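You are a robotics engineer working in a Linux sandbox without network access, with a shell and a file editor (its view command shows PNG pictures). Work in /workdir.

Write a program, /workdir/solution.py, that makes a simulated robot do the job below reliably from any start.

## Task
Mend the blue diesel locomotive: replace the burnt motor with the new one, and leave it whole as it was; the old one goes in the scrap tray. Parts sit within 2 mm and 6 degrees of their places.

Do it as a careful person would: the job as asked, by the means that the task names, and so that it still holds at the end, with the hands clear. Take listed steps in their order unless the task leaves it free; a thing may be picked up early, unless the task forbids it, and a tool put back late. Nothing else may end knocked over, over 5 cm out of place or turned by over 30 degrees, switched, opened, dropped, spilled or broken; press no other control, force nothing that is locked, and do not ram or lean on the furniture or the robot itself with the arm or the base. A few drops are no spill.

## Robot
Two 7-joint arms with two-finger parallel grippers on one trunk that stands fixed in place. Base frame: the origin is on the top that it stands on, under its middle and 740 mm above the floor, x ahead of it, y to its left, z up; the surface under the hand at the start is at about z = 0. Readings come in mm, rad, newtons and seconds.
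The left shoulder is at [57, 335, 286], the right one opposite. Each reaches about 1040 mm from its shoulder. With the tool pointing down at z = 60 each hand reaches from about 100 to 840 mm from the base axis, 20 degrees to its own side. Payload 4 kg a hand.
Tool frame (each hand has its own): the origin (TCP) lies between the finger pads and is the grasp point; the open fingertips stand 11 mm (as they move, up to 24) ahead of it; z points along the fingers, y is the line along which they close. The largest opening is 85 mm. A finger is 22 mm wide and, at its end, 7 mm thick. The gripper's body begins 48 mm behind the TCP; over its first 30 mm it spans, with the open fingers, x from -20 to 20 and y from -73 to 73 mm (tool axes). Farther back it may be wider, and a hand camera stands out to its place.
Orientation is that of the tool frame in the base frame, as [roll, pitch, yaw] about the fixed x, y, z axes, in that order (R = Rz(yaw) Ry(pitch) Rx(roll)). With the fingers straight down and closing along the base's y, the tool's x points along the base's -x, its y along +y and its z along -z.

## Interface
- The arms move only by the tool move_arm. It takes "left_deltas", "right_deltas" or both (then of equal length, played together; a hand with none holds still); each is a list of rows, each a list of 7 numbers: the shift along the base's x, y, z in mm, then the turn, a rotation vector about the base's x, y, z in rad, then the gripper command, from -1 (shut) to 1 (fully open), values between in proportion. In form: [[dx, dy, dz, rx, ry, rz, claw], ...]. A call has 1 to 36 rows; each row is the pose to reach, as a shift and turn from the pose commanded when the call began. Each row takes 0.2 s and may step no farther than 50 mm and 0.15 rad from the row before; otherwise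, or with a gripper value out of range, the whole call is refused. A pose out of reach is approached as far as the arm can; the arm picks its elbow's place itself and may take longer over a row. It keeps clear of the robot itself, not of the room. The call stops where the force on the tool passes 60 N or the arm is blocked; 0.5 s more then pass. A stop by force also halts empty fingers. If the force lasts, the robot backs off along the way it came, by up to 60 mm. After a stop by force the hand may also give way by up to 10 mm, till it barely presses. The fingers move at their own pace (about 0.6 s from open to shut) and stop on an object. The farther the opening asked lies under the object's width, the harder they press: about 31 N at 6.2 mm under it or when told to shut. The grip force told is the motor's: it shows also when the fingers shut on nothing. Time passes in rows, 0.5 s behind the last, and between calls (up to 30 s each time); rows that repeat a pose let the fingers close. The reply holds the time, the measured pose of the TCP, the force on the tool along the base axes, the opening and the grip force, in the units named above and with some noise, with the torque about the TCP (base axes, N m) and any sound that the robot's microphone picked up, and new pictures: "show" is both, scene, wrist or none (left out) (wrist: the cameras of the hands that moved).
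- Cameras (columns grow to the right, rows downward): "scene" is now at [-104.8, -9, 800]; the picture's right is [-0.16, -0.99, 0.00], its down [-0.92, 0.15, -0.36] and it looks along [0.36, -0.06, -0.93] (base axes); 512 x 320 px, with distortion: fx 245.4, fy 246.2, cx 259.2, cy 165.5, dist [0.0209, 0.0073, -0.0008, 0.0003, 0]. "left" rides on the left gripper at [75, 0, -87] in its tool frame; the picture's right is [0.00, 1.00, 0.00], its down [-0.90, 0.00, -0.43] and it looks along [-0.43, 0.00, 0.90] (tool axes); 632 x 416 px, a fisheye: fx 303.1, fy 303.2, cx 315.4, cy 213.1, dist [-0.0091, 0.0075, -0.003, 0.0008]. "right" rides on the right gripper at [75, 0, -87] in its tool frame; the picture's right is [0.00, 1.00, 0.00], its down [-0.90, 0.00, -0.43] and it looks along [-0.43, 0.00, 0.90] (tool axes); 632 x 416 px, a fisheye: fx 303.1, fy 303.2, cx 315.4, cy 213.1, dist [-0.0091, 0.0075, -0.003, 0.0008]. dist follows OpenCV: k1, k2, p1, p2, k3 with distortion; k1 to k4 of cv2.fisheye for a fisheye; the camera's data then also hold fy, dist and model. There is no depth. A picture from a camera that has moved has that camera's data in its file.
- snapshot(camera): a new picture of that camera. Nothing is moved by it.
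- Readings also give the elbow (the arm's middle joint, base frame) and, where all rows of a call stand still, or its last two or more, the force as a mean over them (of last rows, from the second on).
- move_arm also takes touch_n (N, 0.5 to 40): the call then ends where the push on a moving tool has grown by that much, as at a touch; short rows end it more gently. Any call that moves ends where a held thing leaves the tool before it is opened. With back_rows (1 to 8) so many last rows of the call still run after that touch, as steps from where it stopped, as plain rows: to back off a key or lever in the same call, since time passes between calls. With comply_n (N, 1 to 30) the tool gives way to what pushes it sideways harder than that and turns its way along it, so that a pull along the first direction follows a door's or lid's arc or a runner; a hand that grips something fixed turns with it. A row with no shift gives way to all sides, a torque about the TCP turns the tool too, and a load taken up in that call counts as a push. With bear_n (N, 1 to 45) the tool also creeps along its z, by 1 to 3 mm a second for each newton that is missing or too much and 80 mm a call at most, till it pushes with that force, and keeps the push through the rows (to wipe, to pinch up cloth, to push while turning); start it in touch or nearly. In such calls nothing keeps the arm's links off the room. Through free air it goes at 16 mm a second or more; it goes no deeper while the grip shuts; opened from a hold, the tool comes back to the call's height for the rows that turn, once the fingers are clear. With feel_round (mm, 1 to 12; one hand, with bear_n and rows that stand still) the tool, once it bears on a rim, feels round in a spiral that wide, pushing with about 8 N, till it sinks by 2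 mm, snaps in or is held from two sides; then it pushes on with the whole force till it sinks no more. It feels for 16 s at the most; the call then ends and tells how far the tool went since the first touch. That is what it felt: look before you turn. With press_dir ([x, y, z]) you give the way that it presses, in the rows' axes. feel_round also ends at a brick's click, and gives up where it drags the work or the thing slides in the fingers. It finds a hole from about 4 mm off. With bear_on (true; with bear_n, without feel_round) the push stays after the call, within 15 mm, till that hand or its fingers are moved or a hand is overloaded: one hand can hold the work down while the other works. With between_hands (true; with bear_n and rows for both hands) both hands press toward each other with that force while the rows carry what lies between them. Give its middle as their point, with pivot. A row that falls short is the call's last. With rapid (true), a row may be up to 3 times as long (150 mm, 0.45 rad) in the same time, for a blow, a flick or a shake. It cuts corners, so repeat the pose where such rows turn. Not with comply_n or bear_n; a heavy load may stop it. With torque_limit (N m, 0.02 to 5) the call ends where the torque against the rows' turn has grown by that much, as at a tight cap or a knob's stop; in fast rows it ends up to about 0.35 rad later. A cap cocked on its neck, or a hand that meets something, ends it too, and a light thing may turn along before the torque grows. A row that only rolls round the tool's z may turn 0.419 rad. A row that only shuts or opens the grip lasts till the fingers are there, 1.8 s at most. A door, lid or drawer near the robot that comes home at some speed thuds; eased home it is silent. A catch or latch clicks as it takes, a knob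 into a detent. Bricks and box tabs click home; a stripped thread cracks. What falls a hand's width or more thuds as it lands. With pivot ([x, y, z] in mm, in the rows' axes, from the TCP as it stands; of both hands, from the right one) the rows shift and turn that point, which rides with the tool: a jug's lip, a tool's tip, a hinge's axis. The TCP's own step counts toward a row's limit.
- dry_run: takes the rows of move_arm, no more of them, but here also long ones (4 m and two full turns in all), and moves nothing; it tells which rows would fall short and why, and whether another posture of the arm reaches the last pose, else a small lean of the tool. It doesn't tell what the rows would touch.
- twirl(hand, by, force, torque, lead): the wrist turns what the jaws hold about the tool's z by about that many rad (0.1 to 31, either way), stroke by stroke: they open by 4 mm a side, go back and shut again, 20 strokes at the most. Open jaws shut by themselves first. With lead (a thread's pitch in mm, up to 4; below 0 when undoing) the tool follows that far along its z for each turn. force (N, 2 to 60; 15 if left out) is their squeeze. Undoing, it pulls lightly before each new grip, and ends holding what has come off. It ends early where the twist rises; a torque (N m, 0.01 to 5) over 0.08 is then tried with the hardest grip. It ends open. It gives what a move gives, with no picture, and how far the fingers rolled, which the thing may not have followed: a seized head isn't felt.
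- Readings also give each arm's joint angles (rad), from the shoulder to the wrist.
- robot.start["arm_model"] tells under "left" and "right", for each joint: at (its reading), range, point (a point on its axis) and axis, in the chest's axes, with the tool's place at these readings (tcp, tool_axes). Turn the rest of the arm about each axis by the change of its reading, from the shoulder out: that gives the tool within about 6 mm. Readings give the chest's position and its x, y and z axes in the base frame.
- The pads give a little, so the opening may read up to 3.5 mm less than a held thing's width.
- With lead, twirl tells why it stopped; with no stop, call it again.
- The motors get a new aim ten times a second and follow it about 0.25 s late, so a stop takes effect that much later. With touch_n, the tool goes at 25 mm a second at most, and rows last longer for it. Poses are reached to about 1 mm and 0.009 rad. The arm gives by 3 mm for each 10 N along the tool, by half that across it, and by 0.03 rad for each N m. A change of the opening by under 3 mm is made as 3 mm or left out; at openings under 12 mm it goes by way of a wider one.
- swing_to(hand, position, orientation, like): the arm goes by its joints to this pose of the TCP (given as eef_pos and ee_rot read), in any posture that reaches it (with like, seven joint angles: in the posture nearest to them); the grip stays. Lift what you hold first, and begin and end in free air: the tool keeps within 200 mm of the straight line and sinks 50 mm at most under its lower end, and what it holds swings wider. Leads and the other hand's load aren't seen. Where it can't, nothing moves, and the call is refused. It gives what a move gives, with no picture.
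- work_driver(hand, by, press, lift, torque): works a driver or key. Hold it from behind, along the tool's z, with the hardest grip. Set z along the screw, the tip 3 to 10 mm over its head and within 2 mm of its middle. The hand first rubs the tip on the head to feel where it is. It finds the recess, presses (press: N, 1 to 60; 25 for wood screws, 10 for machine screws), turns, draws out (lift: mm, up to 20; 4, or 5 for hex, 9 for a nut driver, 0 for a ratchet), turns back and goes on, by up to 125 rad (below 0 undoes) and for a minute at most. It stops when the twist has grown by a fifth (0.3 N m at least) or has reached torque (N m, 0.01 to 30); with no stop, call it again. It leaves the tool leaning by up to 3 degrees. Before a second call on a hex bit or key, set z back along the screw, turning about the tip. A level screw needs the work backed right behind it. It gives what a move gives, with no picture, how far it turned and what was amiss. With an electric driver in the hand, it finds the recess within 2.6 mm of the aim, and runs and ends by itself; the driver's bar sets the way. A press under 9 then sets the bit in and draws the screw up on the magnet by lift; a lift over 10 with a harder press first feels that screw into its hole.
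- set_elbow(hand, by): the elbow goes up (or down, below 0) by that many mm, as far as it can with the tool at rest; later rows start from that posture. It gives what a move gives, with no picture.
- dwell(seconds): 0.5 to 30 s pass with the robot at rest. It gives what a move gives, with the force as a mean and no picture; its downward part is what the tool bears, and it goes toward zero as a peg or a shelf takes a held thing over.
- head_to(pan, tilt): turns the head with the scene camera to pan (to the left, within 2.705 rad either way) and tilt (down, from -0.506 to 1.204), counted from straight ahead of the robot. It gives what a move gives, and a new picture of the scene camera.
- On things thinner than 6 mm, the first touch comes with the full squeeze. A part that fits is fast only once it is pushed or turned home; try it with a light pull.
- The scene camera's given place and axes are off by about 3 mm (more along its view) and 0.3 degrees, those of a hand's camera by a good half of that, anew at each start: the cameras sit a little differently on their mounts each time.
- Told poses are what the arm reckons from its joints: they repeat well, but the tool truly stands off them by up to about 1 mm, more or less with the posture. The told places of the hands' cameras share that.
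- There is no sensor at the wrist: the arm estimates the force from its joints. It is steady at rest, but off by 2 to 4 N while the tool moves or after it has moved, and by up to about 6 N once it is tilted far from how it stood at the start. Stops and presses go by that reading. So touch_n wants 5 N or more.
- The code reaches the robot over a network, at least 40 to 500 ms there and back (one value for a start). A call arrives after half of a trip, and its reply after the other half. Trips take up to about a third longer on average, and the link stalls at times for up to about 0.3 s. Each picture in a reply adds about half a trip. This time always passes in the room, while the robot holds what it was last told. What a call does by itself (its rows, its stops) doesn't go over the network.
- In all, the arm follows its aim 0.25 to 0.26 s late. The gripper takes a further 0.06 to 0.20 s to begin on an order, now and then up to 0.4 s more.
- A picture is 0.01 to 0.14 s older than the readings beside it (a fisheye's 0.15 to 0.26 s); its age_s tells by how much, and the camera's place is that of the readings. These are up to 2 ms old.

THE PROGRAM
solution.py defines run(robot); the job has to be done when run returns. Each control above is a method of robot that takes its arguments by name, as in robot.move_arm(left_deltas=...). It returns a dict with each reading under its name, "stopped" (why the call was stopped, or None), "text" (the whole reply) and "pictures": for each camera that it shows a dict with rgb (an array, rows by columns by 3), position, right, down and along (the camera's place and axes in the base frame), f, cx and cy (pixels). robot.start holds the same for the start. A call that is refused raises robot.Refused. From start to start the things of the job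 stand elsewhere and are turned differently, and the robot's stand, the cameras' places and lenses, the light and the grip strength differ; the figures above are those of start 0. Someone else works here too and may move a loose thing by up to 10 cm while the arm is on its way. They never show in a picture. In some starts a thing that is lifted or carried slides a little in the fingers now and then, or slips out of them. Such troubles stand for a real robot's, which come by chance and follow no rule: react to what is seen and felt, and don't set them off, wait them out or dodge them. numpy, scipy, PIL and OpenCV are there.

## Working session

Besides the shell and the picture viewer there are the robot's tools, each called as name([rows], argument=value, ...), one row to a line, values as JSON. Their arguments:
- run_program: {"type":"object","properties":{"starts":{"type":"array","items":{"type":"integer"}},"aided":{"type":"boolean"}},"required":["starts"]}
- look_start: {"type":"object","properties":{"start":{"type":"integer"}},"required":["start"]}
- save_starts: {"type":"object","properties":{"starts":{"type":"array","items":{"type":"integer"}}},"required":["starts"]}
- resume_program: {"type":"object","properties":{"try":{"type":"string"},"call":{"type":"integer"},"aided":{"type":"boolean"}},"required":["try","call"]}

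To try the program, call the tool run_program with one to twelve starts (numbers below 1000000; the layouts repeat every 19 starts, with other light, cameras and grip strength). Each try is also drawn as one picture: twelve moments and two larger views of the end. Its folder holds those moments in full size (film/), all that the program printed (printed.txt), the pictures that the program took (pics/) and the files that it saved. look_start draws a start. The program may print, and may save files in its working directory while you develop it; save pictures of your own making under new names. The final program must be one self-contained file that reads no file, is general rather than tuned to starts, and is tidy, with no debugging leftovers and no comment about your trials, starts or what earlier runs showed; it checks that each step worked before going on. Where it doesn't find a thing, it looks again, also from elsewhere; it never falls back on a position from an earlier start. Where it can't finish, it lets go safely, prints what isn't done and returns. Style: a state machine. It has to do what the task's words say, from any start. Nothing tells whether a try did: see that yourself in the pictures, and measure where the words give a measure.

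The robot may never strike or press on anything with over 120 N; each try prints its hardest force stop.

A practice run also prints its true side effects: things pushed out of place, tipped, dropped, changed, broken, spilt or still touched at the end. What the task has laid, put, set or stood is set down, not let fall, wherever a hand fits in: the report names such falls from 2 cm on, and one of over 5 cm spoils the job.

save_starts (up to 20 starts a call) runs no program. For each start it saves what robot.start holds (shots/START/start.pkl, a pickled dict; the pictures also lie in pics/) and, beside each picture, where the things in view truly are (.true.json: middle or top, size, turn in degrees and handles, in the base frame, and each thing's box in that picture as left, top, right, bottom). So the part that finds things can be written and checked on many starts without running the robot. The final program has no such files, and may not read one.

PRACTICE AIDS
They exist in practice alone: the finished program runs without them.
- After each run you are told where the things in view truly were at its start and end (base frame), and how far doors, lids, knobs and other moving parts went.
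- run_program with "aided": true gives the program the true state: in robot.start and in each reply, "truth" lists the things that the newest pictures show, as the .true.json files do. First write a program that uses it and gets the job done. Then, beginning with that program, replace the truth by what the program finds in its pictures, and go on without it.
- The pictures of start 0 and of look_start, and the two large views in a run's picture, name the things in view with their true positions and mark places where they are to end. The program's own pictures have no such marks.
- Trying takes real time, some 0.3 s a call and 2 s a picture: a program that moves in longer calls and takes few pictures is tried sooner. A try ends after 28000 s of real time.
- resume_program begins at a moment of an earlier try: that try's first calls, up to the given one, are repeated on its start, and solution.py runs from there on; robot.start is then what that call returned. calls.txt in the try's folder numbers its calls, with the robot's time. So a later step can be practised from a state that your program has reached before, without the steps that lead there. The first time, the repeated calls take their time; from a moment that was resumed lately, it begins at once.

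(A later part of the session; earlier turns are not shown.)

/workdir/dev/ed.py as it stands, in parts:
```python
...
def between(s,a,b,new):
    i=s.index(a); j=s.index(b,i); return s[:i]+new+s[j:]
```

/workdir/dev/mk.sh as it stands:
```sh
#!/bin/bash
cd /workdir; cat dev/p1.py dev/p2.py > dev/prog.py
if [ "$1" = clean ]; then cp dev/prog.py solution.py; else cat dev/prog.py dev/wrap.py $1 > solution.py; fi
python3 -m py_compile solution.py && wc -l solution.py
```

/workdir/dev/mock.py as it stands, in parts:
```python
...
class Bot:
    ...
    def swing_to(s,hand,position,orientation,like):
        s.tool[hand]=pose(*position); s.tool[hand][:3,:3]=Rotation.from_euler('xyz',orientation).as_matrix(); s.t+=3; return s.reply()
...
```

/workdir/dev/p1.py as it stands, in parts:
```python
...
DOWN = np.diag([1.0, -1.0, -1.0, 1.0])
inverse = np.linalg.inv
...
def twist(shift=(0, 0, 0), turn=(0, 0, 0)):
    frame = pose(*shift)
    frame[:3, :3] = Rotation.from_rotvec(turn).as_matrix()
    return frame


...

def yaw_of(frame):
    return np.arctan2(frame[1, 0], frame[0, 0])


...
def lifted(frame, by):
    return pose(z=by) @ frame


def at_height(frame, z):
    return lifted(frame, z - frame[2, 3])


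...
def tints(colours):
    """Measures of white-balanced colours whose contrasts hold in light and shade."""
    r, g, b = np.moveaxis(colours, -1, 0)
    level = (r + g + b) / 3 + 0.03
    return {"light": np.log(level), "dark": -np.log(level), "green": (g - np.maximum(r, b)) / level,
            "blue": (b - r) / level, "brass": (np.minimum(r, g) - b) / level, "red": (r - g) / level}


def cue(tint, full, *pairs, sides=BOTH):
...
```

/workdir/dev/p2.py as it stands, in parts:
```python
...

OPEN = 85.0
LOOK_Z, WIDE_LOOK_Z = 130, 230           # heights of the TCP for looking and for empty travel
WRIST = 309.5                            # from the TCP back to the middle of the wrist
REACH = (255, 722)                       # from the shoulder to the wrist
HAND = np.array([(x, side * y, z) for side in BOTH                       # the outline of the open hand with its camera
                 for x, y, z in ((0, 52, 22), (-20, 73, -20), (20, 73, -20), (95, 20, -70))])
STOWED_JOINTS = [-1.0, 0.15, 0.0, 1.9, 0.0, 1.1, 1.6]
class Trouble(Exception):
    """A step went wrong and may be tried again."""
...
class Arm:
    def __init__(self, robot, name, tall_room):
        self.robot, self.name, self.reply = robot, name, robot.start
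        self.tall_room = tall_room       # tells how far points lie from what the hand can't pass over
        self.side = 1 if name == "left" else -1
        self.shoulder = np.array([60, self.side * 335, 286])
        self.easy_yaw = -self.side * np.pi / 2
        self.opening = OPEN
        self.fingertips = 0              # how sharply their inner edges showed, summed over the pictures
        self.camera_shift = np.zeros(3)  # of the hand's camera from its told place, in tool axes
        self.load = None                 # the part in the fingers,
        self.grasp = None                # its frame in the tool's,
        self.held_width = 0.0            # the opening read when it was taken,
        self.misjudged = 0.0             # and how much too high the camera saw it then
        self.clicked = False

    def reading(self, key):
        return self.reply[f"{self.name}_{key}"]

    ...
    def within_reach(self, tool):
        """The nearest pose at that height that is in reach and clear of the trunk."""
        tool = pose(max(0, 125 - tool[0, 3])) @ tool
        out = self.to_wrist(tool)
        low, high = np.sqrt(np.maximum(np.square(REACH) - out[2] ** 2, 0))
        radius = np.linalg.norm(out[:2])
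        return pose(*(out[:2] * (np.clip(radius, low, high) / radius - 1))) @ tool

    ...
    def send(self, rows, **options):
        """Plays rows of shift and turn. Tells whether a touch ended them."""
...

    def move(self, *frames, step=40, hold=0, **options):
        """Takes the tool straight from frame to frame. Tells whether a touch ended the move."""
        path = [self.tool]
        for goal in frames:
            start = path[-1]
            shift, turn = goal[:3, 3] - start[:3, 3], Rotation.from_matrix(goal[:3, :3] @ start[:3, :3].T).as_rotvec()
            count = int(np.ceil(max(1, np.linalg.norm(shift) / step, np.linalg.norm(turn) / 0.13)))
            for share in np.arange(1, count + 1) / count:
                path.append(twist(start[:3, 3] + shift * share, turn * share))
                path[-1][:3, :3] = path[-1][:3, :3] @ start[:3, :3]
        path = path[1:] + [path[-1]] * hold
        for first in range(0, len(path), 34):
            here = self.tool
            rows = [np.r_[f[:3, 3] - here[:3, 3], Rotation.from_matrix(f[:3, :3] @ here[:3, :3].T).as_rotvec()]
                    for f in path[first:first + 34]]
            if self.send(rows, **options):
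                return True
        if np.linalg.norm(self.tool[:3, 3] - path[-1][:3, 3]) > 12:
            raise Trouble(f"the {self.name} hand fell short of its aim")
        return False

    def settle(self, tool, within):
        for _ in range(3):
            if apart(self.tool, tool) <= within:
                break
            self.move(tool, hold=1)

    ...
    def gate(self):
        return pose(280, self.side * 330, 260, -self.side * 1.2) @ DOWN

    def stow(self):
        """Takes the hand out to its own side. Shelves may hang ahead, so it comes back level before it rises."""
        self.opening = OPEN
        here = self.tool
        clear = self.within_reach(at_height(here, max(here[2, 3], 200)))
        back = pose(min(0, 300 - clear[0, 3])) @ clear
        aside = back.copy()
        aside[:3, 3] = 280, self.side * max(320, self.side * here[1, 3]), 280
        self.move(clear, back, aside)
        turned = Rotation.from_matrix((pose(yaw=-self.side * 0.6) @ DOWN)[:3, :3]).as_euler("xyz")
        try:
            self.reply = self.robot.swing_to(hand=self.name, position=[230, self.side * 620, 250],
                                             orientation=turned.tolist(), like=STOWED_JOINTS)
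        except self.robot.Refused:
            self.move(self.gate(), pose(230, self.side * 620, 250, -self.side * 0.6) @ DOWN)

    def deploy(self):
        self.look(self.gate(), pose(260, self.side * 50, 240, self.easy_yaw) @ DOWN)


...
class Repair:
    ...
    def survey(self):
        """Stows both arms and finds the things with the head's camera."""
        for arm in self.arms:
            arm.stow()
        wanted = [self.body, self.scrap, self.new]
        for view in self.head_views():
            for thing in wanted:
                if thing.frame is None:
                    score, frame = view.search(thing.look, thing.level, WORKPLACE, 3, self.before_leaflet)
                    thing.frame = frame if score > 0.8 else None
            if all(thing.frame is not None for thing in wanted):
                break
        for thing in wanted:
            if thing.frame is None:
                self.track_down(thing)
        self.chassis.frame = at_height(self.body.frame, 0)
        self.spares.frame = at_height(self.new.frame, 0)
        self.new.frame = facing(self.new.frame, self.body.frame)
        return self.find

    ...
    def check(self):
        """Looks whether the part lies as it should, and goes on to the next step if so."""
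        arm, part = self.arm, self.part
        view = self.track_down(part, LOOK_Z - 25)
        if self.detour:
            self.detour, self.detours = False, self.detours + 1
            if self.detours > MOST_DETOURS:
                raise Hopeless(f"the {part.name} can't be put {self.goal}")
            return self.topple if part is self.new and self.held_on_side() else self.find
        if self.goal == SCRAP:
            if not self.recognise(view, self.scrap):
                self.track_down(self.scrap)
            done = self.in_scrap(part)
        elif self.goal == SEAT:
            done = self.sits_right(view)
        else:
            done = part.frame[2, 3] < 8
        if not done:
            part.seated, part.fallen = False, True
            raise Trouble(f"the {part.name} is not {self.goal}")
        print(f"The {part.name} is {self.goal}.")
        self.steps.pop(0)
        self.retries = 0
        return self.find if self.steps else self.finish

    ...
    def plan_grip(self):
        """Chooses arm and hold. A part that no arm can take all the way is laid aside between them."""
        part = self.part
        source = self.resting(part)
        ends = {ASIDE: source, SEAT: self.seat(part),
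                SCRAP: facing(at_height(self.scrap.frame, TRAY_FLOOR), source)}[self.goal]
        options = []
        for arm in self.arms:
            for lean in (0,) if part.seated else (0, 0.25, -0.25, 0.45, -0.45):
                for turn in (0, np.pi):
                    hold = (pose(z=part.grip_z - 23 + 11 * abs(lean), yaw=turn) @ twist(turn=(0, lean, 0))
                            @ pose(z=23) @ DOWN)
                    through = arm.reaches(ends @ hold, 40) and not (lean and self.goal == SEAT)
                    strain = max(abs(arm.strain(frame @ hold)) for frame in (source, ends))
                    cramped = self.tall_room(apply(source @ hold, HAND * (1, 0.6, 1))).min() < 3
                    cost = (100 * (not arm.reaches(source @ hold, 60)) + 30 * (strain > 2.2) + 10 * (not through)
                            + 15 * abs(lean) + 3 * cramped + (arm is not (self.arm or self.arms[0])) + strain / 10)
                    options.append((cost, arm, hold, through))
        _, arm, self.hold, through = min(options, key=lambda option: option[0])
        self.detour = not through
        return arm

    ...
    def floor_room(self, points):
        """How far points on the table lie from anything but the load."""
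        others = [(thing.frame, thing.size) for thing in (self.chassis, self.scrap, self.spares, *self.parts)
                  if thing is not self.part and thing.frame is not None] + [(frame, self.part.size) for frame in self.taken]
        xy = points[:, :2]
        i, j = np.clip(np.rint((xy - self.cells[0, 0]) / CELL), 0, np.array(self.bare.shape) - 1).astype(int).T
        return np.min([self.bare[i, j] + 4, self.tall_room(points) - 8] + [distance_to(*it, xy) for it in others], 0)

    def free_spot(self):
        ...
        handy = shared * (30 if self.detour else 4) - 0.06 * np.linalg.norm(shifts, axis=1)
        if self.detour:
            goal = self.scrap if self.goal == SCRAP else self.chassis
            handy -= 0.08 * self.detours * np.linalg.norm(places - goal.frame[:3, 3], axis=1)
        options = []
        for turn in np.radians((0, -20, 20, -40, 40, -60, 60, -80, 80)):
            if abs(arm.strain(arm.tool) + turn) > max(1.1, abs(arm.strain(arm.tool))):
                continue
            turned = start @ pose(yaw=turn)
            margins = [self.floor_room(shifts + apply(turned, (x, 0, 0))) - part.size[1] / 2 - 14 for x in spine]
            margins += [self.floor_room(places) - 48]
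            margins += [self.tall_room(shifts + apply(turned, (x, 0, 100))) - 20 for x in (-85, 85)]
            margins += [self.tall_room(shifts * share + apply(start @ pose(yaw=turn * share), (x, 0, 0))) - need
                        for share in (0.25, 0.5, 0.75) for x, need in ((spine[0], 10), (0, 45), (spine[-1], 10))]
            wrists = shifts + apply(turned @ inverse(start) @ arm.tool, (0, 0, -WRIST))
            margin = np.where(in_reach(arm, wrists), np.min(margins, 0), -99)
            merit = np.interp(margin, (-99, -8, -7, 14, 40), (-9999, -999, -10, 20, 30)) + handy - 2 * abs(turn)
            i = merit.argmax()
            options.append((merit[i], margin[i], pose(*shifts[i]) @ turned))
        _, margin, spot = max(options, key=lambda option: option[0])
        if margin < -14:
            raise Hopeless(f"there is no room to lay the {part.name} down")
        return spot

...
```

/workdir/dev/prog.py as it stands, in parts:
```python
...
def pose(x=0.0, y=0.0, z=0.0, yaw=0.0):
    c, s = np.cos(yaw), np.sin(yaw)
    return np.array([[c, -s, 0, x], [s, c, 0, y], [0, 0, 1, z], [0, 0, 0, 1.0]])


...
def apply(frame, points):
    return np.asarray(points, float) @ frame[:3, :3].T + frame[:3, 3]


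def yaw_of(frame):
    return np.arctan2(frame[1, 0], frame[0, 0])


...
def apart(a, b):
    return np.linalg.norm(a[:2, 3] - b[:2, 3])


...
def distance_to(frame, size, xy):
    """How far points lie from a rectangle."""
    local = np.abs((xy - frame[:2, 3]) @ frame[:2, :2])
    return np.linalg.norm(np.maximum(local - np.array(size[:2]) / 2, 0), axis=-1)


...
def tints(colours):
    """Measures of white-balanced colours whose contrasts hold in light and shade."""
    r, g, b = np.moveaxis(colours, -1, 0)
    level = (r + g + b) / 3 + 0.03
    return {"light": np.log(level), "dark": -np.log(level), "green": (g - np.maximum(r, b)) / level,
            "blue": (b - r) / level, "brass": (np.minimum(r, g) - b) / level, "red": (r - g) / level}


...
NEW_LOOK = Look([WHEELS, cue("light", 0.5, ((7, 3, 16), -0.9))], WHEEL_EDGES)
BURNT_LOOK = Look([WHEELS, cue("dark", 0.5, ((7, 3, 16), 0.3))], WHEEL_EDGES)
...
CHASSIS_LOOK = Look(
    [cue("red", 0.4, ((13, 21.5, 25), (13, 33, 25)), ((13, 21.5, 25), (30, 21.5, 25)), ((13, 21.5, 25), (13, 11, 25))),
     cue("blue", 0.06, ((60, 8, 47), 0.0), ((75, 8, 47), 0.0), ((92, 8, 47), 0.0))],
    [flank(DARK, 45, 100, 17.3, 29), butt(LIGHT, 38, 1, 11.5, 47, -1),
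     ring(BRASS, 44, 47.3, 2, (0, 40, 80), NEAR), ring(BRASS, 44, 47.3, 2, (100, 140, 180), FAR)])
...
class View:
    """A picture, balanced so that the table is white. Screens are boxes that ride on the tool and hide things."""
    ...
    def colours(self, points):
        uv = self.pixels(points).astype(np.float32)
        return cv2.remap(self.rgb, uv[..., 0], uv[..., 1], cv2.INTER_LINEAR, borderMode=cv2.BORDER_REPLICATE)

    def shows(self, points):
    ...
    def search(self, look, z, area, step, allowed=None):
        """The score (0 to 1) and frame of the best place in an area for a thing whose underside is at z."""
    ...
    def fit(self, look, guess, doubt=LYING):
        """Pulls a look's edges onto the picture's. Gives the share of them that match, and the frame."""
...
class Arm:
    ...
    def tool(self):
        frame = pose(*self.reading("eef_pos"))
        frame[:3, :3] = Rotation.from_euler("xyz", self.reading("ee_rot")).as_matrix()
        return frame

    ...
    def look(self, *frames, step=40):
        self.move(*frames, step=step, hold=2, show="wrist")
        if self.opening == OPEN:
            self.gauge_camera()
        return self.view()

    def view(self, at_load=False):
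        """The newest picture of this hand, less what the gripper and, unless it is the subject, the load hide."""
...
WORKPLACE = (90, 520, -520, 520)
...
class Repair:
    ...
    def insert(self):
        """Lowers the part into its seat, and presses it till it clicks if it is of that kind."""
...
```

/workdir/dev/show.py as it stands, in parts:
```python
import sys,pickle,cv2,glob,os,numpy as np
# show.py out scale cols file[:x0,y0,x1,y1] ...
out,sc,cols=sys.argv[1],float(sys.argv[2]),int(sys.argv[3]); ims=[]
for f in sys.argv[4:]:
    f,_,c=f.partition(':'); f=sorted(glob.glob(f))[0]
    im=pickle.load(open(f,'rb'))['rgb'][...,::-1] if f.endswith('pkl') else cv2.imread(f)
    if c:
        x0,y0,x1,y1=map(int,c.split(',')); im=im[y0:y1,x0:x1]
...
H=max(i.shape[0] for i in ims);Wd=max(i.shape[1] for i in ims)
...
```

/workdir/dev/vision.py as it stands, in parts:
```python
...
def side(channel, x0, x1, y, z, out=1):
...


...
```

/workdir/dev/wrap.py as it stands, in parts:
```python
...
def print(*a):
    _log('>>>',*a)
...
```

```bash
cd /workdir; grep -v "weak fit" runs/022_start64/log.txt | sed -n 28,75p | cut -c1-230; python3 dev/show.py m.png 0.8 3 'runs/022_start64/2[2-6]_*.pkl' 'runs/022_start64/29_*.pkl'
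```

```text
104.1 check pic17 r tcp[309.1 236.6 105. ] {'name': 'burnt motor', 'centre': [309.0, 236.0, 12.0], 'size': [71.0, 20.0, 16.0], 'yaw': -96.0, 'tilt': 0, 'foot_top_z': [4.0, 20.0]} 
   camera left [0.  0.8 2.3]
120.4 find pic19 l tcp[ 267.2 -244.   130.4] new motor:err[ 3.5  1.5 -0.9 -0.1] 
126.2 grip pic20 l tcp[ 271.4 -252.9   32.5] grasp[-0.1  0.  28.5] pitch-0.2 w20.0 g17.5 new motor:err[ 2.8  0.3  0.  -0.1] 
129.5 lift pic21 l tcp[ 270.9 -252.8   57.2] grasp[ 0.4 -0.2 28.5] pitch-0.2 w20.0 g17.2 new motor:err[ 3.1  1.  -0.3 -0.5] 
    133.1 move_arm ['stopped in row 14 (left hand): the held thing left the tool; the commanded pose is now the measured one']
133.1 carry_to_seat pic22 l tcp[253.3 -33.   62.5]  chassis:err[-0.9 -0.2  0.   0.7] 
>>> Setback: the new motor slipped out of the fingers.
134.7 recover pic22 l tcp[253.4 -33.  105.7]  
147.9 find pic26 l tcp[249.2 -64.9 129.8] new motor:err[-23.8  20.8  20.4 -60.9] 
>>> Setback: the new motor is not where it was a moment ago.
149.9 recover pic26 l tcp[249.1 -64.9 129.7]  
166.5 find pic30 l tcp[248.3 -65.9 130.6] new motor:err[-27.9  22.3   6.8 -67.8] 
>>> Setback: the new motor is not where it was a moment ago.
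168.4 recover pic30 l tcp[248.3 -65.9 130.5]  
185.8 find pic34 l tcp[249.1 -64.9 130.3] new motor:err[ 3.9  0.1 -0.6  0.3] 
194.6 grip pic35 l tcp[250.7 -66.3  26.3] grasp[-0.   0.  26.3] pitch-0.0 w20.0 g17.9 new motor:err[ 3.2  0.9 -0.   0. ] 
198.1 lift pic36 l tcp[250.7 -66.   66.7] grasp[-0.5  0.2 26.3] pitch-0.1 w20.0 g17.1 new motor:err[ 3.5  0.8  0.4 -0. ] DETOUR
202.9 carry_aside pic37 l tcp[ 389.1 -273.2   66. ] grasp[-0.5  0.2 26.3] pitch-0.1 w20.0 g17.2 new motor:err[ 2.7  1.1 -0.3 -0. ] DETOUR
       207.2 off [-0.3  0.8  0.   0. ] F [0.7, -0.1, 0.5] touch
210.1 set_down pic37 l tcp[ 389.2 -272.6   50.8]  DETOUR
212.9 check pic38 l tcp[ 390.5 -271.3  104.9] {'name': 'new motor', 'centre': [389.0, -269.0, 8.0], 'size': [71.0, 20.0, 16.0], 'yaw': -93.0, 'tilt': 0, 'foot_top_z': [0.0, 16.0]} 
214.7 find pic39 l tcp[ 389.4 -272.3  129.6] new motor:err[ 3.2  1.2 -0.7  0.1] 
221.7 grip pic40 l tcp[ 389.3 -271.9   29.1] grasp[-0.1  0.  29.1] pitch-0.4 w20.0 g17.7 new motor:err[ 2.5  0.5 -0.   0. ] 
224.9 lift pic41 l tcp[ 389.  -272.2   56.8] grasp[-0.2  0.1 29.1] pitch-0.4 w20.0 g17.8 new motor:err[ 2.7  1.2 -0.3  0. ] 
229.6 carry_to_seat pic42 l tcp[322.   13.4  92.5] grasp[-0.1 -0.1 29.1] pitch-0.4 w20.0 g17.5 new motor:err[ 3.3  0.1 -0.6 -0.1] chassis:err[ 3.3  0.6 -0.3  0.2] 
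       231.2 off [-0.3 -0.4 33.9 -0.2] F [-0.5, 0.0, -1.7] 
       236.2 off [-0.4  0.1  0.2  0.3] F [-1.1, 0.5, 0.6] touch
236.2 insert pic43 l tcp[321.5 -12.4  58. ] grasp[-0.3  0.1 29.1] pitch-0.5 w20.0 g17.8 new motor:err[ 2.8  0.6 -0.1 -0.5] 
239.1 leave_seated pic43 l tcp[321.3 -12.8  82.1]  
>>> The new motor is in its place.
241.6 check pic44 l tcp[321.2 -12.1 105.1] {'name': 'new motor', 'centre': [321.0, -9.0, 37.0], 'size': [71.0, 20.0, 16.0], 'yaw': -93.0, 'tilt': 0, 'foot_top_z': [29.0, 45.0]} 
257.0 find pic46 r tcp[164.6 192.2 129.7] circuit board:err[ 0.  -0.7 -1.4  0.6] 
265.1 grip pic47 r tcp[164.6 192.4  27. ] grasp[-0.1  0.  27. ] pitch-0.1 w15.9 g30.7 circuit board:err[-0.  -0.5  0.  -0.4] 
268.4 lift pic48 r tcp[164.9 191.8  55.1] grasp[ 0.4 -0.3 27. ] pitch-0.1 w15.9 g31.6 circuit board:err[-1.1 -0.7  0.1 -0. ] 
272.9 carry_to_seat pic49 r tcp[320.  -34.5  90. ] grasp[ 0.5 -0.  28.7] pitch-0.6 w15.9 g30.9 circuit board:err[-0.9 -0.1  0.3  0.7] chassis:err[0.1 0.1 0.2 0.5] 
       274.6 off [-0.7  0.3 15.4 -0.1] F [-0.1, -2.1, 1.0] 
       277.5 off [-0.   0.6  9.  -0. ] F [0.3, 0.4, 0.2] 
       278.7 off [ 0.1 -0.5  9.1 -0. ] F [-0.2, 1.0, 0.7] 
       280.0 off [ 0.   0.5  8.9 -0. ] F [-0.4, 1.0, 0.1] 
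       281.7 off [-1.   0.1  1.2 -0. ] F [1.1, 1.5, 1.7] touch
281.7 insert pic50 r tcp[321.3  -7.9  77.1] grasp[-0.   0.  28.7] pitch-0.5 w15.9 g31.3 circuit board:err[-0.9  0.2  0.4  0.5] 
       282.8 off [-1.   0.2  1.1  0.1] F [0.1, 1.6, 7.6] 
       283.8 off [-1.2  0.4  0.9  0.1] F [-0.4, 0.9, 11.7] 
    284.8 move_arm ['heard: snap']
       284.8 off [-1.3 -0.   0.2  0. ] F [-1.7, 0.2, 14.3] 
       285.8 off [-1.3 -0.   0.2  0. ] F [0.2, 2.8, 2.7] 
285.8 press pic50 r tcp[321.1  -7.5  76.1] grasp[-0.   0.  28.7] pitch-0.5 w15.9 g30.9 circuit board:err[-1.2  0.1  0.4  0.5] 
```

View /workdir/m.png

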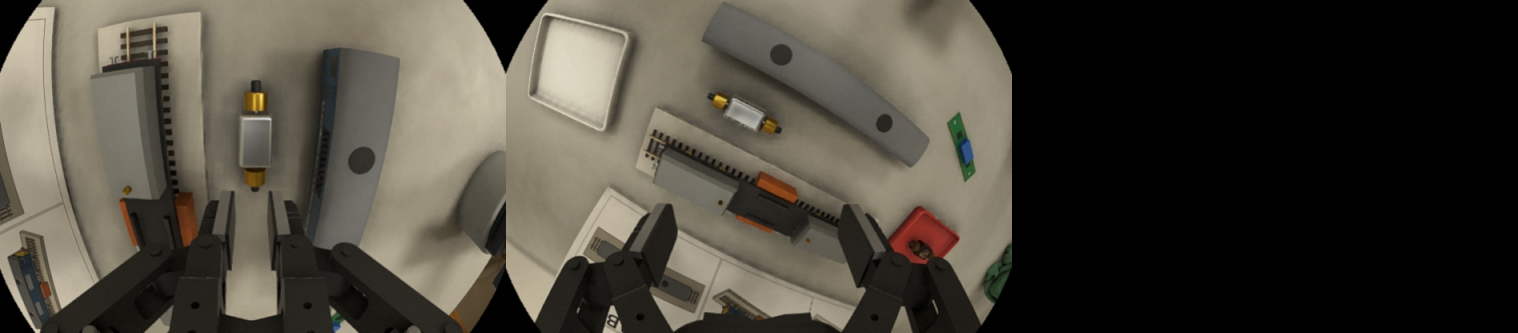

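```bash
cd /workdir; cat dev/show.py; cat > dev/t6.py <<'EOF'
import sys,pickle,glob; sys.path.insert(0,'dev')
from prog import *
np.set_printoptions(precision=2,suppress=True,linewidth=200)
def load(f):
    p=pickle.load(open(f,'rb')); a=Arm.__new__(Arm); a.name=p['cam']; a.reply=dict(p['read'],pictures={p['cam']:p}); a.load=None; a.camera_shift=np.zeros(3)
    return p,a.view()
def cues(v,look,F):
    out=[]
    for tint,full,pairs in look.cues:
        t=lambda p: p if not isinstance(p,tuple) else tints(v.colours(apply(F,[[p]]))[0,0])[tint]
        out.append((tint,np.array([(t(a)-t(b))*2/full for a,b in pairs])))
    return out
if __name__=='__main__':
  for n in range(23,35):
    p,v=load(glob.glob(f'runs/022_start64/{n}_*')[0]); t=p['T']['new motor']; x,y=t['centre'][:2]
    r=[v.search(NEW_LOOK,z,(x-150,x+150,y-150,y+150),2) for z in (2,16,30,46)]
    s=v.search(NEW_LOOK,2,(x-8,x+8,y-8,y+8),2)
    print(n,v.tool[:3,3].round(),'true',round(s[0],2),round(v.fit(NEW_LOOK,s[1])[0],2),'|',[(round(a,2),F[:2,3].tolist(),round(np.degrees(yaw_of(F)))) for a,F in r])
    if n in(23,24): print(*cues(v,NEW_LOOK,s[1]),'--',*cues(v,NEW_LOOK,r[1][1]),sep='\n')
EOF
python3 dev/t6.py
```

```text
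import sys,pickle,cv2,glob,os,numpy as np
# show.py out scale cols file[:x0,y0,x1,y1] ...
out,sc,cols=sys.argv[1],float(sys.argv[2]),int(sys.argv[3]); ims=[]
for f in sys.argv[4:]:
    f,_,c=f.partition(':'); f=sorted(glob.glob(f))[0]
    im=pickle.load(open(f,'rb'))['rgb'][...,::-1] if f.endswith('pkl') else cv2.imread(f)
    if c:
        x0,y0,x1,y1=map(int,c.split(',')); im=im[y0:y1,x0:x1]
    ims.append(cv2.resize(np.ascontiguousarray(im),None,fx=sc,fy=sc,interpolation=cv2.INTER_CUBIC if sc>=1 else cv2.INTER_AREA))
H=max(i.shape[0] for i in ims);Wd=max(i.shape[1] for i in ims)
ims=[np.pad(i,((0,H-i.shape[0]),(0,Wd-i.shape[1]),(0,0))) for i in ims]
while len(ims)%cols: ims.append(np.zeros_like(ims[0]))
cv2.imwrite(out,np.vstack([np.hstack(ims[i:i+cols]) for i in range(0,len(ims),cols)]))
23 [254. -33. 129.] true 1.0 1.0 | [(1.0, [253.0, -67.0], -93), (0.99, [251.0, -69.0], -96), (0.99, [275.0, -39.0], -147), (0.99, [273.0, -41.0], -141)]
('brass', array([5.05, 5.  , 5.89, 5.6 , 5.01, 4.81], dtype=float32))
('brass', array([4.4 , 4.76, 5.09, 5.36, 4.46, 4.71], dtype=float32))
('light', array([4.07, 3.59], dtype=float32))
('light', array([2.96, 2.71], dtype=float32))
--
('brass', array([4.4 , 4.24, 5.19, 4.99, 4.35, 4.19], dtype=float32))
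('brass', array([4.37, 4.57, 4.93, 5.06, 4.32, 4.49], dtype=float32))
('light', array([3.97, 3.5 ], dtype=float32))
('light', array([2.89, 2.54], dtype=float32))
24 [251. -67. 130.] true 0.99 1.0 | [(0.99, [279.0, -35.0], -159), (0.99, [277.0, -39.0], -156), (0.99, [275.0, -43.0], -147), (0.99, [273.0, -49.0], -141)]
('brass', array([4.8 , 4.37, 4.89, 4.49, 4.67, 4.27], dtype=float32))
('brass', array([4.46, 4.53, 4.62, 4.68, 4.38, 4.43], dtype=float32))
('light', array([2.14, 1.96], dtype=float32))
('light', array([2.33, 2.28], dtype=float32))
--
('brass', array([4.5 , 4.16, 4.23, 4.14, 4.4 , 4.24], dtype=float32))
('brass', array([2.5 , 2.34, 2.39, 2.36, 2.48, 2.72], dtype=float32))
('light', array([3.1 , 3.13], dtype=float32))
('light', array([3.25, 2.47], dtype=float32))
25 [274. -40. 130.] true 1.0 1.0 | [(1.0, [249.0, -67.0], -96), (1.0, [245.0, -67.0], -90), (0.99, [265.0, -37.0], -156), (0.98, [261.0, -37.0], -150)]
26 [249. -65. 130.] true 0.99 1.0 | [(0.99, [279.0, -35.0], -159), (0.99, [277.0, -39.0], -156), (0.99, [275.0, -43.0], -147), (0.98, [271.0, -51.0], -147)]
27 [273. -40. 130.] true 1.0 1.0 | [(1.0, [249.0, -67.0], -96), (1.0, [245.0, -67.0], -96), (0.99, [265.0, -37.0], -156), (0.98, [259.0, -39.0], -153)]
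28 [250. -66. 130.] true 0.99 1.0 | [(0.99, [279.0, -35.0], -159), (0.99, [277.0, -39.0], -156), (0.99, [275.0, -43.0], -147), (0.98, [273.0, -49.0], -141)]
29 [273. -40. 129.] true 1.0 0.96 | [(1.0, [249.0, -65.0], -93), (1.0, [245.0, -65.0], -93), (0.99, [265.0, -35.0], -156), (0.98, [261.0, -35.0], -147)]
30 [248. -66. 131.] true 0.99 1.0 | [(0.99, [253.0, -65.0], -90), (0.99, [277.0, -39.0], -156), (0.99, [275.0, -43.0], -147), (0.99, [271.0, -51.0], -147)]
31 [275. -36. 130.] true 1.0 1.0 | [(1.0, [249.0, -65.0], -96), (1.0, [245.0, -65.0], -96), (0.99, [265.0, -35.0], -156), (0.99, [261.0, -33.0], -147)]
32 [249. -65. 129.] true 0.99 1.0 | [(0.99, [279.0, -33.0], -156), (0.99, [277.0, -39.0], -156), (0.99, [275.0, -43.0], -147), (0.99, [271.0, -51.0], -147)]
33 [272. -42. 130.] true 1.0 1.0 | [(1.0, [249.0, -67.0], -93), (1.0, [245.0, -67.0], -96), (0.99, [265.0, -37.0], -156), (0.98, [259.0, -39.0], -153)]
34 [249. -65. 130.] true 0.99 1.0 | [(0.99, [253.0, -67.0], -93), (0.99, [275.0, -39.0], -156), (0.99, [275.0, -43.0], -147), (0.99, [271.0, -51.0], -147)]
```

```bash
cd /workdir; cat > dev/t7.py <<'EOF'
import sys; sys.path.insert(0,'dev')
from t6 import *
def TF(t,z=None): return pose(*t.get('centre',t.get('top'))[:2],t['foot_top_z'][0] if z is None else z,np.radians(t['yaw']))
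R={'new':[], 'burnt':[], 'jaw':[]}
for f in sorted(glob.glob('runs/02[12]_*/*_find_new.pkl')+glob.glob('runs/02[12]_*/*_check_new.pkl')+glob.glob('runs/02[12]_*/*_burnt.pkl')+glob.glob('runs/019_*/*_find_new.pkl')+glob.glob('runs/019_*/*_check_*.pkl')):
    if 'find' not in f and 'check' not in f: continue
    if pickle.load(open(f,'rb'))['cam']=='scene': continue
    p,v=load(f); now={t['name']:t for t in p['read']['truth'] if 'size' in t}
    for key,name,look,pts in (('new','new motor',NEW_LOOK,[(24,0,15),(-24,0,15),(24,2,13),(-24,-2,13)]),('burnt','burnt motor',BURNT_LOOK,[(24,0,15),(-24,0,15),(24,2,13),(-24,-2,13)]),('jaw','diesel chassis',CHASSIS_LOOK,[(13,21.5,25),(-13,21.5,25),(13,-21.5,25),(-13,-21.5,25)])):
        if name not in now or (key!='jaw' and key not in f): continue
        F=TF(now[name],0 if key=='jaw' else None)
        if apart(F,v.tool)>90: continue
        m,F=v.fit(look,F)
        if m<0.8: continue
        q=apply(F,[pts]); c=v.colours(q)[0][v.shows(q)[0]]
        R[key]+=[(x[1]/x[0],tints(x)['brass']) for x in c if key!='jaw' or tints(x)['red']>0.3]
for k,r in R.items(): print(k,len(r),np.percentile(r,(0,1,5,25,50,75,95,99,100),axis=0).T)
EOF
OMP_NUM_THREADS=1 python3 dev/t7.py
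```

```text
new 352 [[ 0.72  0.73  0.74  0.76  0.79  0.84  0.97  1.03  1.13]
 [-0.01  0.12  0.3   0.65  0.74  0.81  0.86  0.91  0.93]]
burnt 204 [[0.71 0.71 0.74 0.76 0.77 0.78 0.79 0.8  0.81]
 [0.34 0.35 0.36 0.39 0.4  0.42 0.47 0.49 0.52]]
jaw 264 [[0.5  0.51 0.52 0.54 0.56 0.59 0.62 0.65 0.66]
 [0.18 0.2  0.22 0.28 0.33 0.41 0.48 0.5  0.5 ]]
```

```bash
cd /workdir; cp dev/p1.py dev/p1_022.py; cp dev/p2.py dev/p2_022.py; python3 - <<'EOF'
import sys; sys.path.insert(0,'dev'); from ed import *
s=open('dev/p1.py').read()
s=rep(s,'''    level = (r + g + b) / 3 + 0.03
    return {"light": np.log(level), "dark": -np.log(level), "green": (g - np.maximum(r, b)) / level,
            "blue": (b - r) / level, "brass": (np.minimum(r, g) - b) / level, "red": (r - g) / level}
''','''    level = (r + g + b) / 3 + 0.03
    not_orange = np.clip((g / (r + 1e-3) - 0.58) / 0.12, 0, 1)
    return {"light": np.log(level), "dark": -np.log(level), "green": (g - np.maximum(r, b)) / level,
            "blue": (b - r) / level, "brass": not_orange * (np.minimum(r, g) - b) / level, "red": (r - g) / level}
''')
open('dev/p1.py','w').write(s)

s=open('dev/p2.py').read()
s=between(s,'''        path = path[1:] + [path[-1]] * hold
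''','''    def settle(self''','''        path += [path[-1]] * hold
        for first in range(1, len(path), MOST_ROWS):
            if self.play(path[first:first + MOST_ROWS], **options):
                return True
            misses = [np.linalg.norm((frame - self.tool)[:3, 3]) for frame in path[:first + MOST_ROWS]]
            if misses[-1] > 12:
                self.balks += 1
                self.play(path[np.argmin(misses)::-1][:MOST_ROWS])
                raise Trouble(f"the {self.name} hand fell short of its aim and went back")
        return False

''')
s=rep(s,'''    def move(self, *frames''','''    def play(self, frames, **options):
        here = self.tool
        return self.send([np.r_[(frame - here)[:3, 3], turn_between(here, frame)] for frame in frames], **options)

    def move(self, *frames''')
s=between(s,'''            shift, turn = goal[:3, 3] - start''','''        path += [path[-1]] * hold''','''            shift, turn = (goal - start)[:3, 3], turn_between(start, goal)
            count = int(np.ceil(max(1, np.linalg.norm(shift) / step, np.linalg.norm(turn) / 0.13)))
            path += [pose(*shift * share) @ turned(start, turn * share) for share in np.arange(1, count + 1) / count]
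''')
s=rep(s,'''        self.clicked = False

''','''        self.clicked = False
        self.balks = 0                   # how often it has fallen short in this step

''')
s=rep(s,'''OPEN = 85.0
LOOK_Z, WIDE_LOOK_Z = 130, 230           # heights of the TCP for looking and for empty travel
''','''OPEN = 85.0
MOST_ROWS = 34
LOOK_Z, WIDE_LOOK_Z = 130, 230           # heights of the TCP for looking and for empty travel
OVER_LEAFLET_Z = 305
''')
s=between(s,'''    def stow(self):''','''    def deploy(self)''','''    def withdraw(self):
        """The hand may begin behind the leaflet and under a shelf: it rises while its wrist leans back."""
        here = self.tool
        if here[0, 3] > 310:
            rise = max(0, OVER_LEAFLET_Z - here[2, 3])
            self.move(turned(lifted(here, rise), (0, -min(rise / 120, 0.55), 0)), pose(300 - here[0, 3], 0, rise) @ here)

    def stow(self):
        """Takes the hand back from the leaflet and out to its own side."""
        self.opening = OPEN
        here = self.tool
        clear = self.within_reach(at_height(here, max(here[2, 3], 200)))
        back = pose(min(0, 300 - clear[0, 3])) @ clear
        aside = back.copy()
        aside[:3, 3] = 280, self.side * max(320, self.side * here[1, 3]), 280
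        self.move(clear, back, aside)
        stowed = pose(230, self.side * 620, 250, -self.side * 0.6) @ DOWN
        try:
            self.reply = self.robot.swing_to(hand=self.name, position=stowed[:3, 3].tolist(), like=STOWED_JOINTS,
                                             orientation=Rotation.from_matrix(stowed[:3, :3]).as_euler("xyz").tolist())
        except self.robot.Refused:
            self.move(self.gate(), stowed)

''')
s=rep(s,'''        for arm in self.arms:
            arm.stow()
''','''        for arm in self.arms:
            arm.withdraw()
            arm.stow()
''')
s=rep(s,'''        self.steps.pop(0)
        self.retries = 0
''','''        self.steps.pop(0)
        self.retries = self.arms[0].balks = self.arms[1].balks = 0
''')
s=rep(s,'''                            + 15 * abs(lean) + 3 * cramped + (arm is not (self.arm or self.arms[0])) + strain / 10)
''','''                            + 15 * abs(lean) + 4 * arm.balks + 3 * cramped
                            + (arm is not (self.arm or self.arms[0])) + strain / 10)
''')
s=rep(s,'''            turned = start @ pose(yaw=turn)
            margins = [self.floor_room(shifts + apply(turned, (x, 0, 0)))''','''            laid = start @ pose(yaw=turn)
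            margins = [self.floor_room(shifts + apply(laid, (x, 0, 0)))''')
s=rep(s,'apply(turned, (x, 0, 100))','apply(laid, (x, 0, 100))')
s=rep(s,'apply(turned @ inverse(start)','apply(laid @ inverse(start)')
s=rep(s,'pose(*shifts[i]) @ turned))','pose(*shifts[i]) @ laid))')
open('dev/p2.py','w').write(s)

s=open('dev/p1.py').read()
s=rep(s,'''def yaw_of(frame):''','''def turned(frame, turn):
    """The frame turned about its own origin by a rotation vector in base axes."""
    return pose(*frame[:3, 3]) @ twist(turn=turn) @ pose(*-frame[:3, 3]) @ frame


def turn_between(a, b):
    return Rotation.from_matrix(b[:3, :3] @ a[:3, :3].T).as_rotvec()


def yaw_of(frame):''')
open('dev/p1.py','w').write(s)
EOF
dev/mk.sh; OMP_NUM_THREADS=1 python3 dev/t6.py | grep -v "^(\|^--"; OMP_NUM_THREADS=1 python3 dev/mock.py 0 40; cat dev/t1.py | head -30
```

```text
1272 solution.py
23 [254. -33. 129.] true 1.0 1.0 | [(1.0, [253.0, -67.0], -93), (0.99, [251.0, -69.0], -96), (0.95, [251.0, -73.0], -96), (0.78, [239.0, -73.0], -63)]
24 [251. -67. 130.] true 0.99 1.0 | [(0.99, [253.0, -65.0], -90), (0.98, [253.0, -71.0], -90), (0.96, [251.0, -77.0], -96), (0.74, [273.0, -81.0], -39)]
25 [274. -40. 130.] true 1.0 1.0 | [(1.0, [249.0, -67.0], -96), (1.0, [245.0, -67.0], -90), (0.97, [243.0, -67.0], -96), (0.89, [261.0, -75.0], -156)]
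26 [249. -65. 130.] true 0.99 1.0 | [(0.99, [253.0, -67.0], -96), (0.98, [251.0, -71.0], -96), (0.96, [251.0, -77.0], -96), (0.72, [239.0, -83.0], -123)]
27 [273. -40. 130.] true 1.0 1.0 | [(1.0, [249.0, -67.0], -96), (1.0, [245.0, -67.0], -96), (0.97, [243.0, -67.0], -96), (0.88, [261.0, -77.0], -156)]
28 [250. -66. 130.] true 0.99 1.0 | [(0.99, [253.0, -67.0], -93), (0.98, [251.0, -73.0], -96), (0.96, [251.0, -77.0], -93), (0.74, [239.0, -83.0], -123)]
29 [273. -40. 129.] true 1.0 0.96 | [(1.0, [249.0, -65.0], -93), (1.0, [245.0, -65.0], -93), (0.97, [243.0, -67.0], -96), (0.9, [261.0, -75.0], -156)]
30 [248. -66. 131.] true 0.99 1.0 | [(0.99, [253.0, -65.0], -90), (0.99, [251.0, -71.0], -96), (0.96, [251.0, -77.0], -96), (0.73, [231.0, -113.0], -153)]
31 [275. -36. 130.] true 1.0 1.0 | [(1.0, [249.0, -65.0], -96), (1.0, [245.0, -65.0], -96), (0.98, [243.0, -65.0], -96), (0.89, [261.0, -73.0], -156)]
32 [249. -65. 129.] true 0.99 1.0 | [(0.99, [253.0, -65.0], -93), (0.99, [251.0, -71.0], -96), (0.96, [251.0, -77.0], -96), (0.72, [239.0, -83.0], -123)]
33 [272. -42. 130.] true 1.0 1.0 | [(1.0, [249.0, -67.0], -93), (1.0, [245.0, -67.0], -96), (0.97, [243.0, -67.0], -96), (0.89, [261.0, -77.0], -156)]
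34 [249. -65. 130.] true 0.99 1.0 | [(0.99, [253.0, -67.0], -93), (0.99, [251.0, -71.0], -96), (0.96, [251.0, -77.0], -96), (0.73, [239.0, -83.0], -123)]
gaps [41. 18. 19. 22. 30.  0. 43. 34.] time 204.0 held 48.2
import sys,glob,pickle; sys.path.insert(0,'dev')
from prog import *
np.set_printoptions(precision=1,suppress=True)
def mk(f,load=None,grasp=None):
    p=pickle.load(open(f,'rb')); r=dict(p['read'],pictures={p['cam']:p})
    class R: start=r
    a=Arm(R,p['cam'],None); a.camera_shift=np.zeros(3); a.load=load; a.grasp=grasp
    return p,a
if __name__=='__main__':
    J=Repair(type('R',(),{'start':None}))
    for f in sorted(glob.glob('runs/014_*/*carry_to_scrap*.pkl')):
        p,a=mk(f,J.burnt,inverse(pose(z=28)@DOWN))
        if a.reading('width')>30: continue
        t=p['T']['scrap tray']; x,y=t['centre'][:2]
        if np.hypot(*(a.tool[:2,3]-(x,y)))>60: continue
        v=a.view(); s,F=v.search(SCRAP_LOOK,0,(x-150,x+150,y-150,y+150),2); m,G=v.fit(SCRAP_LOOK,F)
        print(f[9:],round(s,2),F[:2,3]-(x,y),round(m,2),G[:3,3]-(x,y,0),round(np.degrees(askew(G,pose(yaw=np.radians(t['yaw'])))),1))
```

```bash
cd /workdir; cat > dev/t8.py <<'EOF'
import sys; sys.path.insert(0,'dev')
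from t6 import *
import prog, p1_022
part=int(sys.argv[1]); new_t=prog.tints
fs=sorted(glob.glob('runs/01[4-9]_*/*.pkl')+glob.glob('runs/02*/*.pkl'))
fs=[f for f in fs if any(k in f for k in('01_survey','find_new','check_new','find_burnt','check_burnt'))][part::2]
res={}
for f in fs:
    p=pickle.load(open(f,'rb'))
    if 'read' not in p or 'truth' not in p['read']: continue
    now={t['name']:t for t in p['read']['truth'] if 'size' in t}
    key='burnt' if 'burnt' in f else 'new'; look=BURNT_LOOK if key=='burnt' else NEW_LOOK; t=now.get(key+' motor')
    if not t or t.get('tilt',0)>8: continue
    x,y=t['centre'][:2]; z=t['foot_top_z'][0]
    if p['cam']=='scene':
        v=View(p); l=now.get('locomotive leaflet') or p['T']['locomotive leaflet']; LF=pose(*l['centre'][:2],0,np.radians(l['yaw']))@pose(y=155)
        a=(WORKPLACE,3,lambda xy:distance_to(LF,(425,500),xy)>0)
    else:
        v=load(f)[1]; a=((x-60,x+60,y-60,y+60),2)
        if np.hypot(*(v.tool[:2,3]-(x,y)))>60: continue
    o=[]
    for tf in (p1_022.tints,new_t):
        prog.tints=tf; s,F=v.search(look,z,*a); o+=[s,np.hypot(*(F[:2,3]-(x,y)))]
    res.setdefault((p['cam']=='scene',key),[]).append(o)
    if o[2]<0.85 or o[3]>7: print(f,np.array(o))
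for k,r in res.items(): print(k,len(r),np.percentile(r,(0,5,50,100),axis=0).T.round(2).tolist())
EOF
(OMP_NUM_THREADS=1 timeout 560 python3 dev/t8.py 0 > /tmp/a0 2>&1 & OMP_NUM_THREADS=1 timeout 560 python3 dev/t8.py 1 > /tmp/a1 2>&1; wait); cat /tmp/a0 /tmp/a1 | cut -c1-220 | tail -n 50
```

```text
runs/014_start15/01_survey_body.pkl [0.92 7.07 0.92 7.07]
runs/014_start17/01_survey_body.pkl [0.95 8.06 0.95 8.06]
runs/014_start25/01_survey_body.pkl [0.92 9.22 0.92 9.22]
runs/014_start29/01_survey_body.pkl [ 0.93 10.77  0.93 10.77]
runs/014_start31/01_survey_body.pkl [0.95 8.06 0.95 8.06]
runs/019_start31/01_survey_body.pkl [0.95 8.06 0.95 8.06]
runs/019_start33/01_survey_body.pkl [0.93 8.06 0.93 8.06]
runs/019_start35/01_survey_body.pkl [0.93 7.81 0.93 7.81]
runs/019_start46/01_survey_body.pkl [ 0.95 13.34  0.95 13.34]
runs/019_start47/01_survey_body.pkl [0.97 8.06 0.97 8.06]
runs/020_start10/01_survey_body.pkl [0.93 8.06 0.93 8.06]
runs/020_start11/01_survey_body.pkl [0.95 9.43 0.95 9.43]
runs/020_start3/01_survey_body.pkl [0.97 7.07 0.97 7.07]
runs/020_start5/01_survey_body.pkl [ 0.97 11.18  0.97 11.18]
runs/020_start8/01_survey_body.pkl [0.97 7.21 0.97 7.21]
runs/021_start57/01_survey_body.pkl [0.92 9.22 0.92 9.22]
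runs/022_start73/01_survey_body.pkl [0.95 9.06 0.95 9.06]
(True, 'new') 33 [[0.9, 0.91, 0.95, 0.97], [1.0, 2.24, 7.07, 13.34], [0.9, 0.91, 0.95, 0.97], [1.0, 2.24, 7.07, 13.34]]
(False, 'burnt') 64 [[0.89, 0.91, 0.96, 0.98], [0.0, 0.3, 2.0, 6.32], [0.85, 0.88, 0.95, 0.98], [0.0, 0.0, 2.0, 4.47]]
(False, 'new') 70 [[0.99, 0.99, 1.0, 1.0], [0.0, 0.0, 2.41, 6.32], [0.99, 0.99, 1.0, 1.0], [0.0, 0.0, 2.83, 6.32]]
runs/014_start19/01_survey_body.pkl [ 0.94 10.44  0.94 10.44]
runs/014_start23/01_survey_body.pkl [0.97 9.22 0.97 9.22]
runs/014_start24/01_survey_body.pkl [0.94 8.25 0.94 8.25]
runs/019_start12/01_survey_body.pkl [0.96 8.94 0.96 8.94]
runs/019_start34/01_survey_body.pkl [ 0.97 10.05  0.97 10.05]
runs/019_start39/01_survey_body.pkl [0.8 6.4 0.8 6.4]
runs/020_start13/01_survey_body.pkl [0.94 7.81 0.94 7.81]
runs/021_start56/01_survey_body.pkl [0.93 9.22 0.93 9.22]
runs/021_start61/01_survey_body.pkl [0.92 9.06 0.92 9.06]
runs/022_start66/01_survey_body.pkl [ 0.93 12.08  0.93 12.08]
runs/022_start72/01_survey_body.pkl [0.95 8.6  0.95 8.6 ]
(False, 'burnt') 64 [[0.9, 0.93, 0.95, 0.98], [0.0, 0.0, 2.83, 6.32], [0.86, 0.91, 0.94, 0.98], [0.0, 0.0, 2.83, 6.32]]
(False, 'new') 68 [[0.96, 0.98, 1.0, 1.0], [0.0, 0.0, 2.83, 41.04], [0.96, 0.98, 1.0, 1.0], [0.0, 0.0, 2.83, 5.66]]
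(True, 'new') 27 [[0.8, 0.87, 0.94, 0.98], [1.0, 1.12, 6.08, 12.08], [0.8, 0.87, 0.94, 0.98], [1.0, 1.12, 6.08, 12.08]]
```

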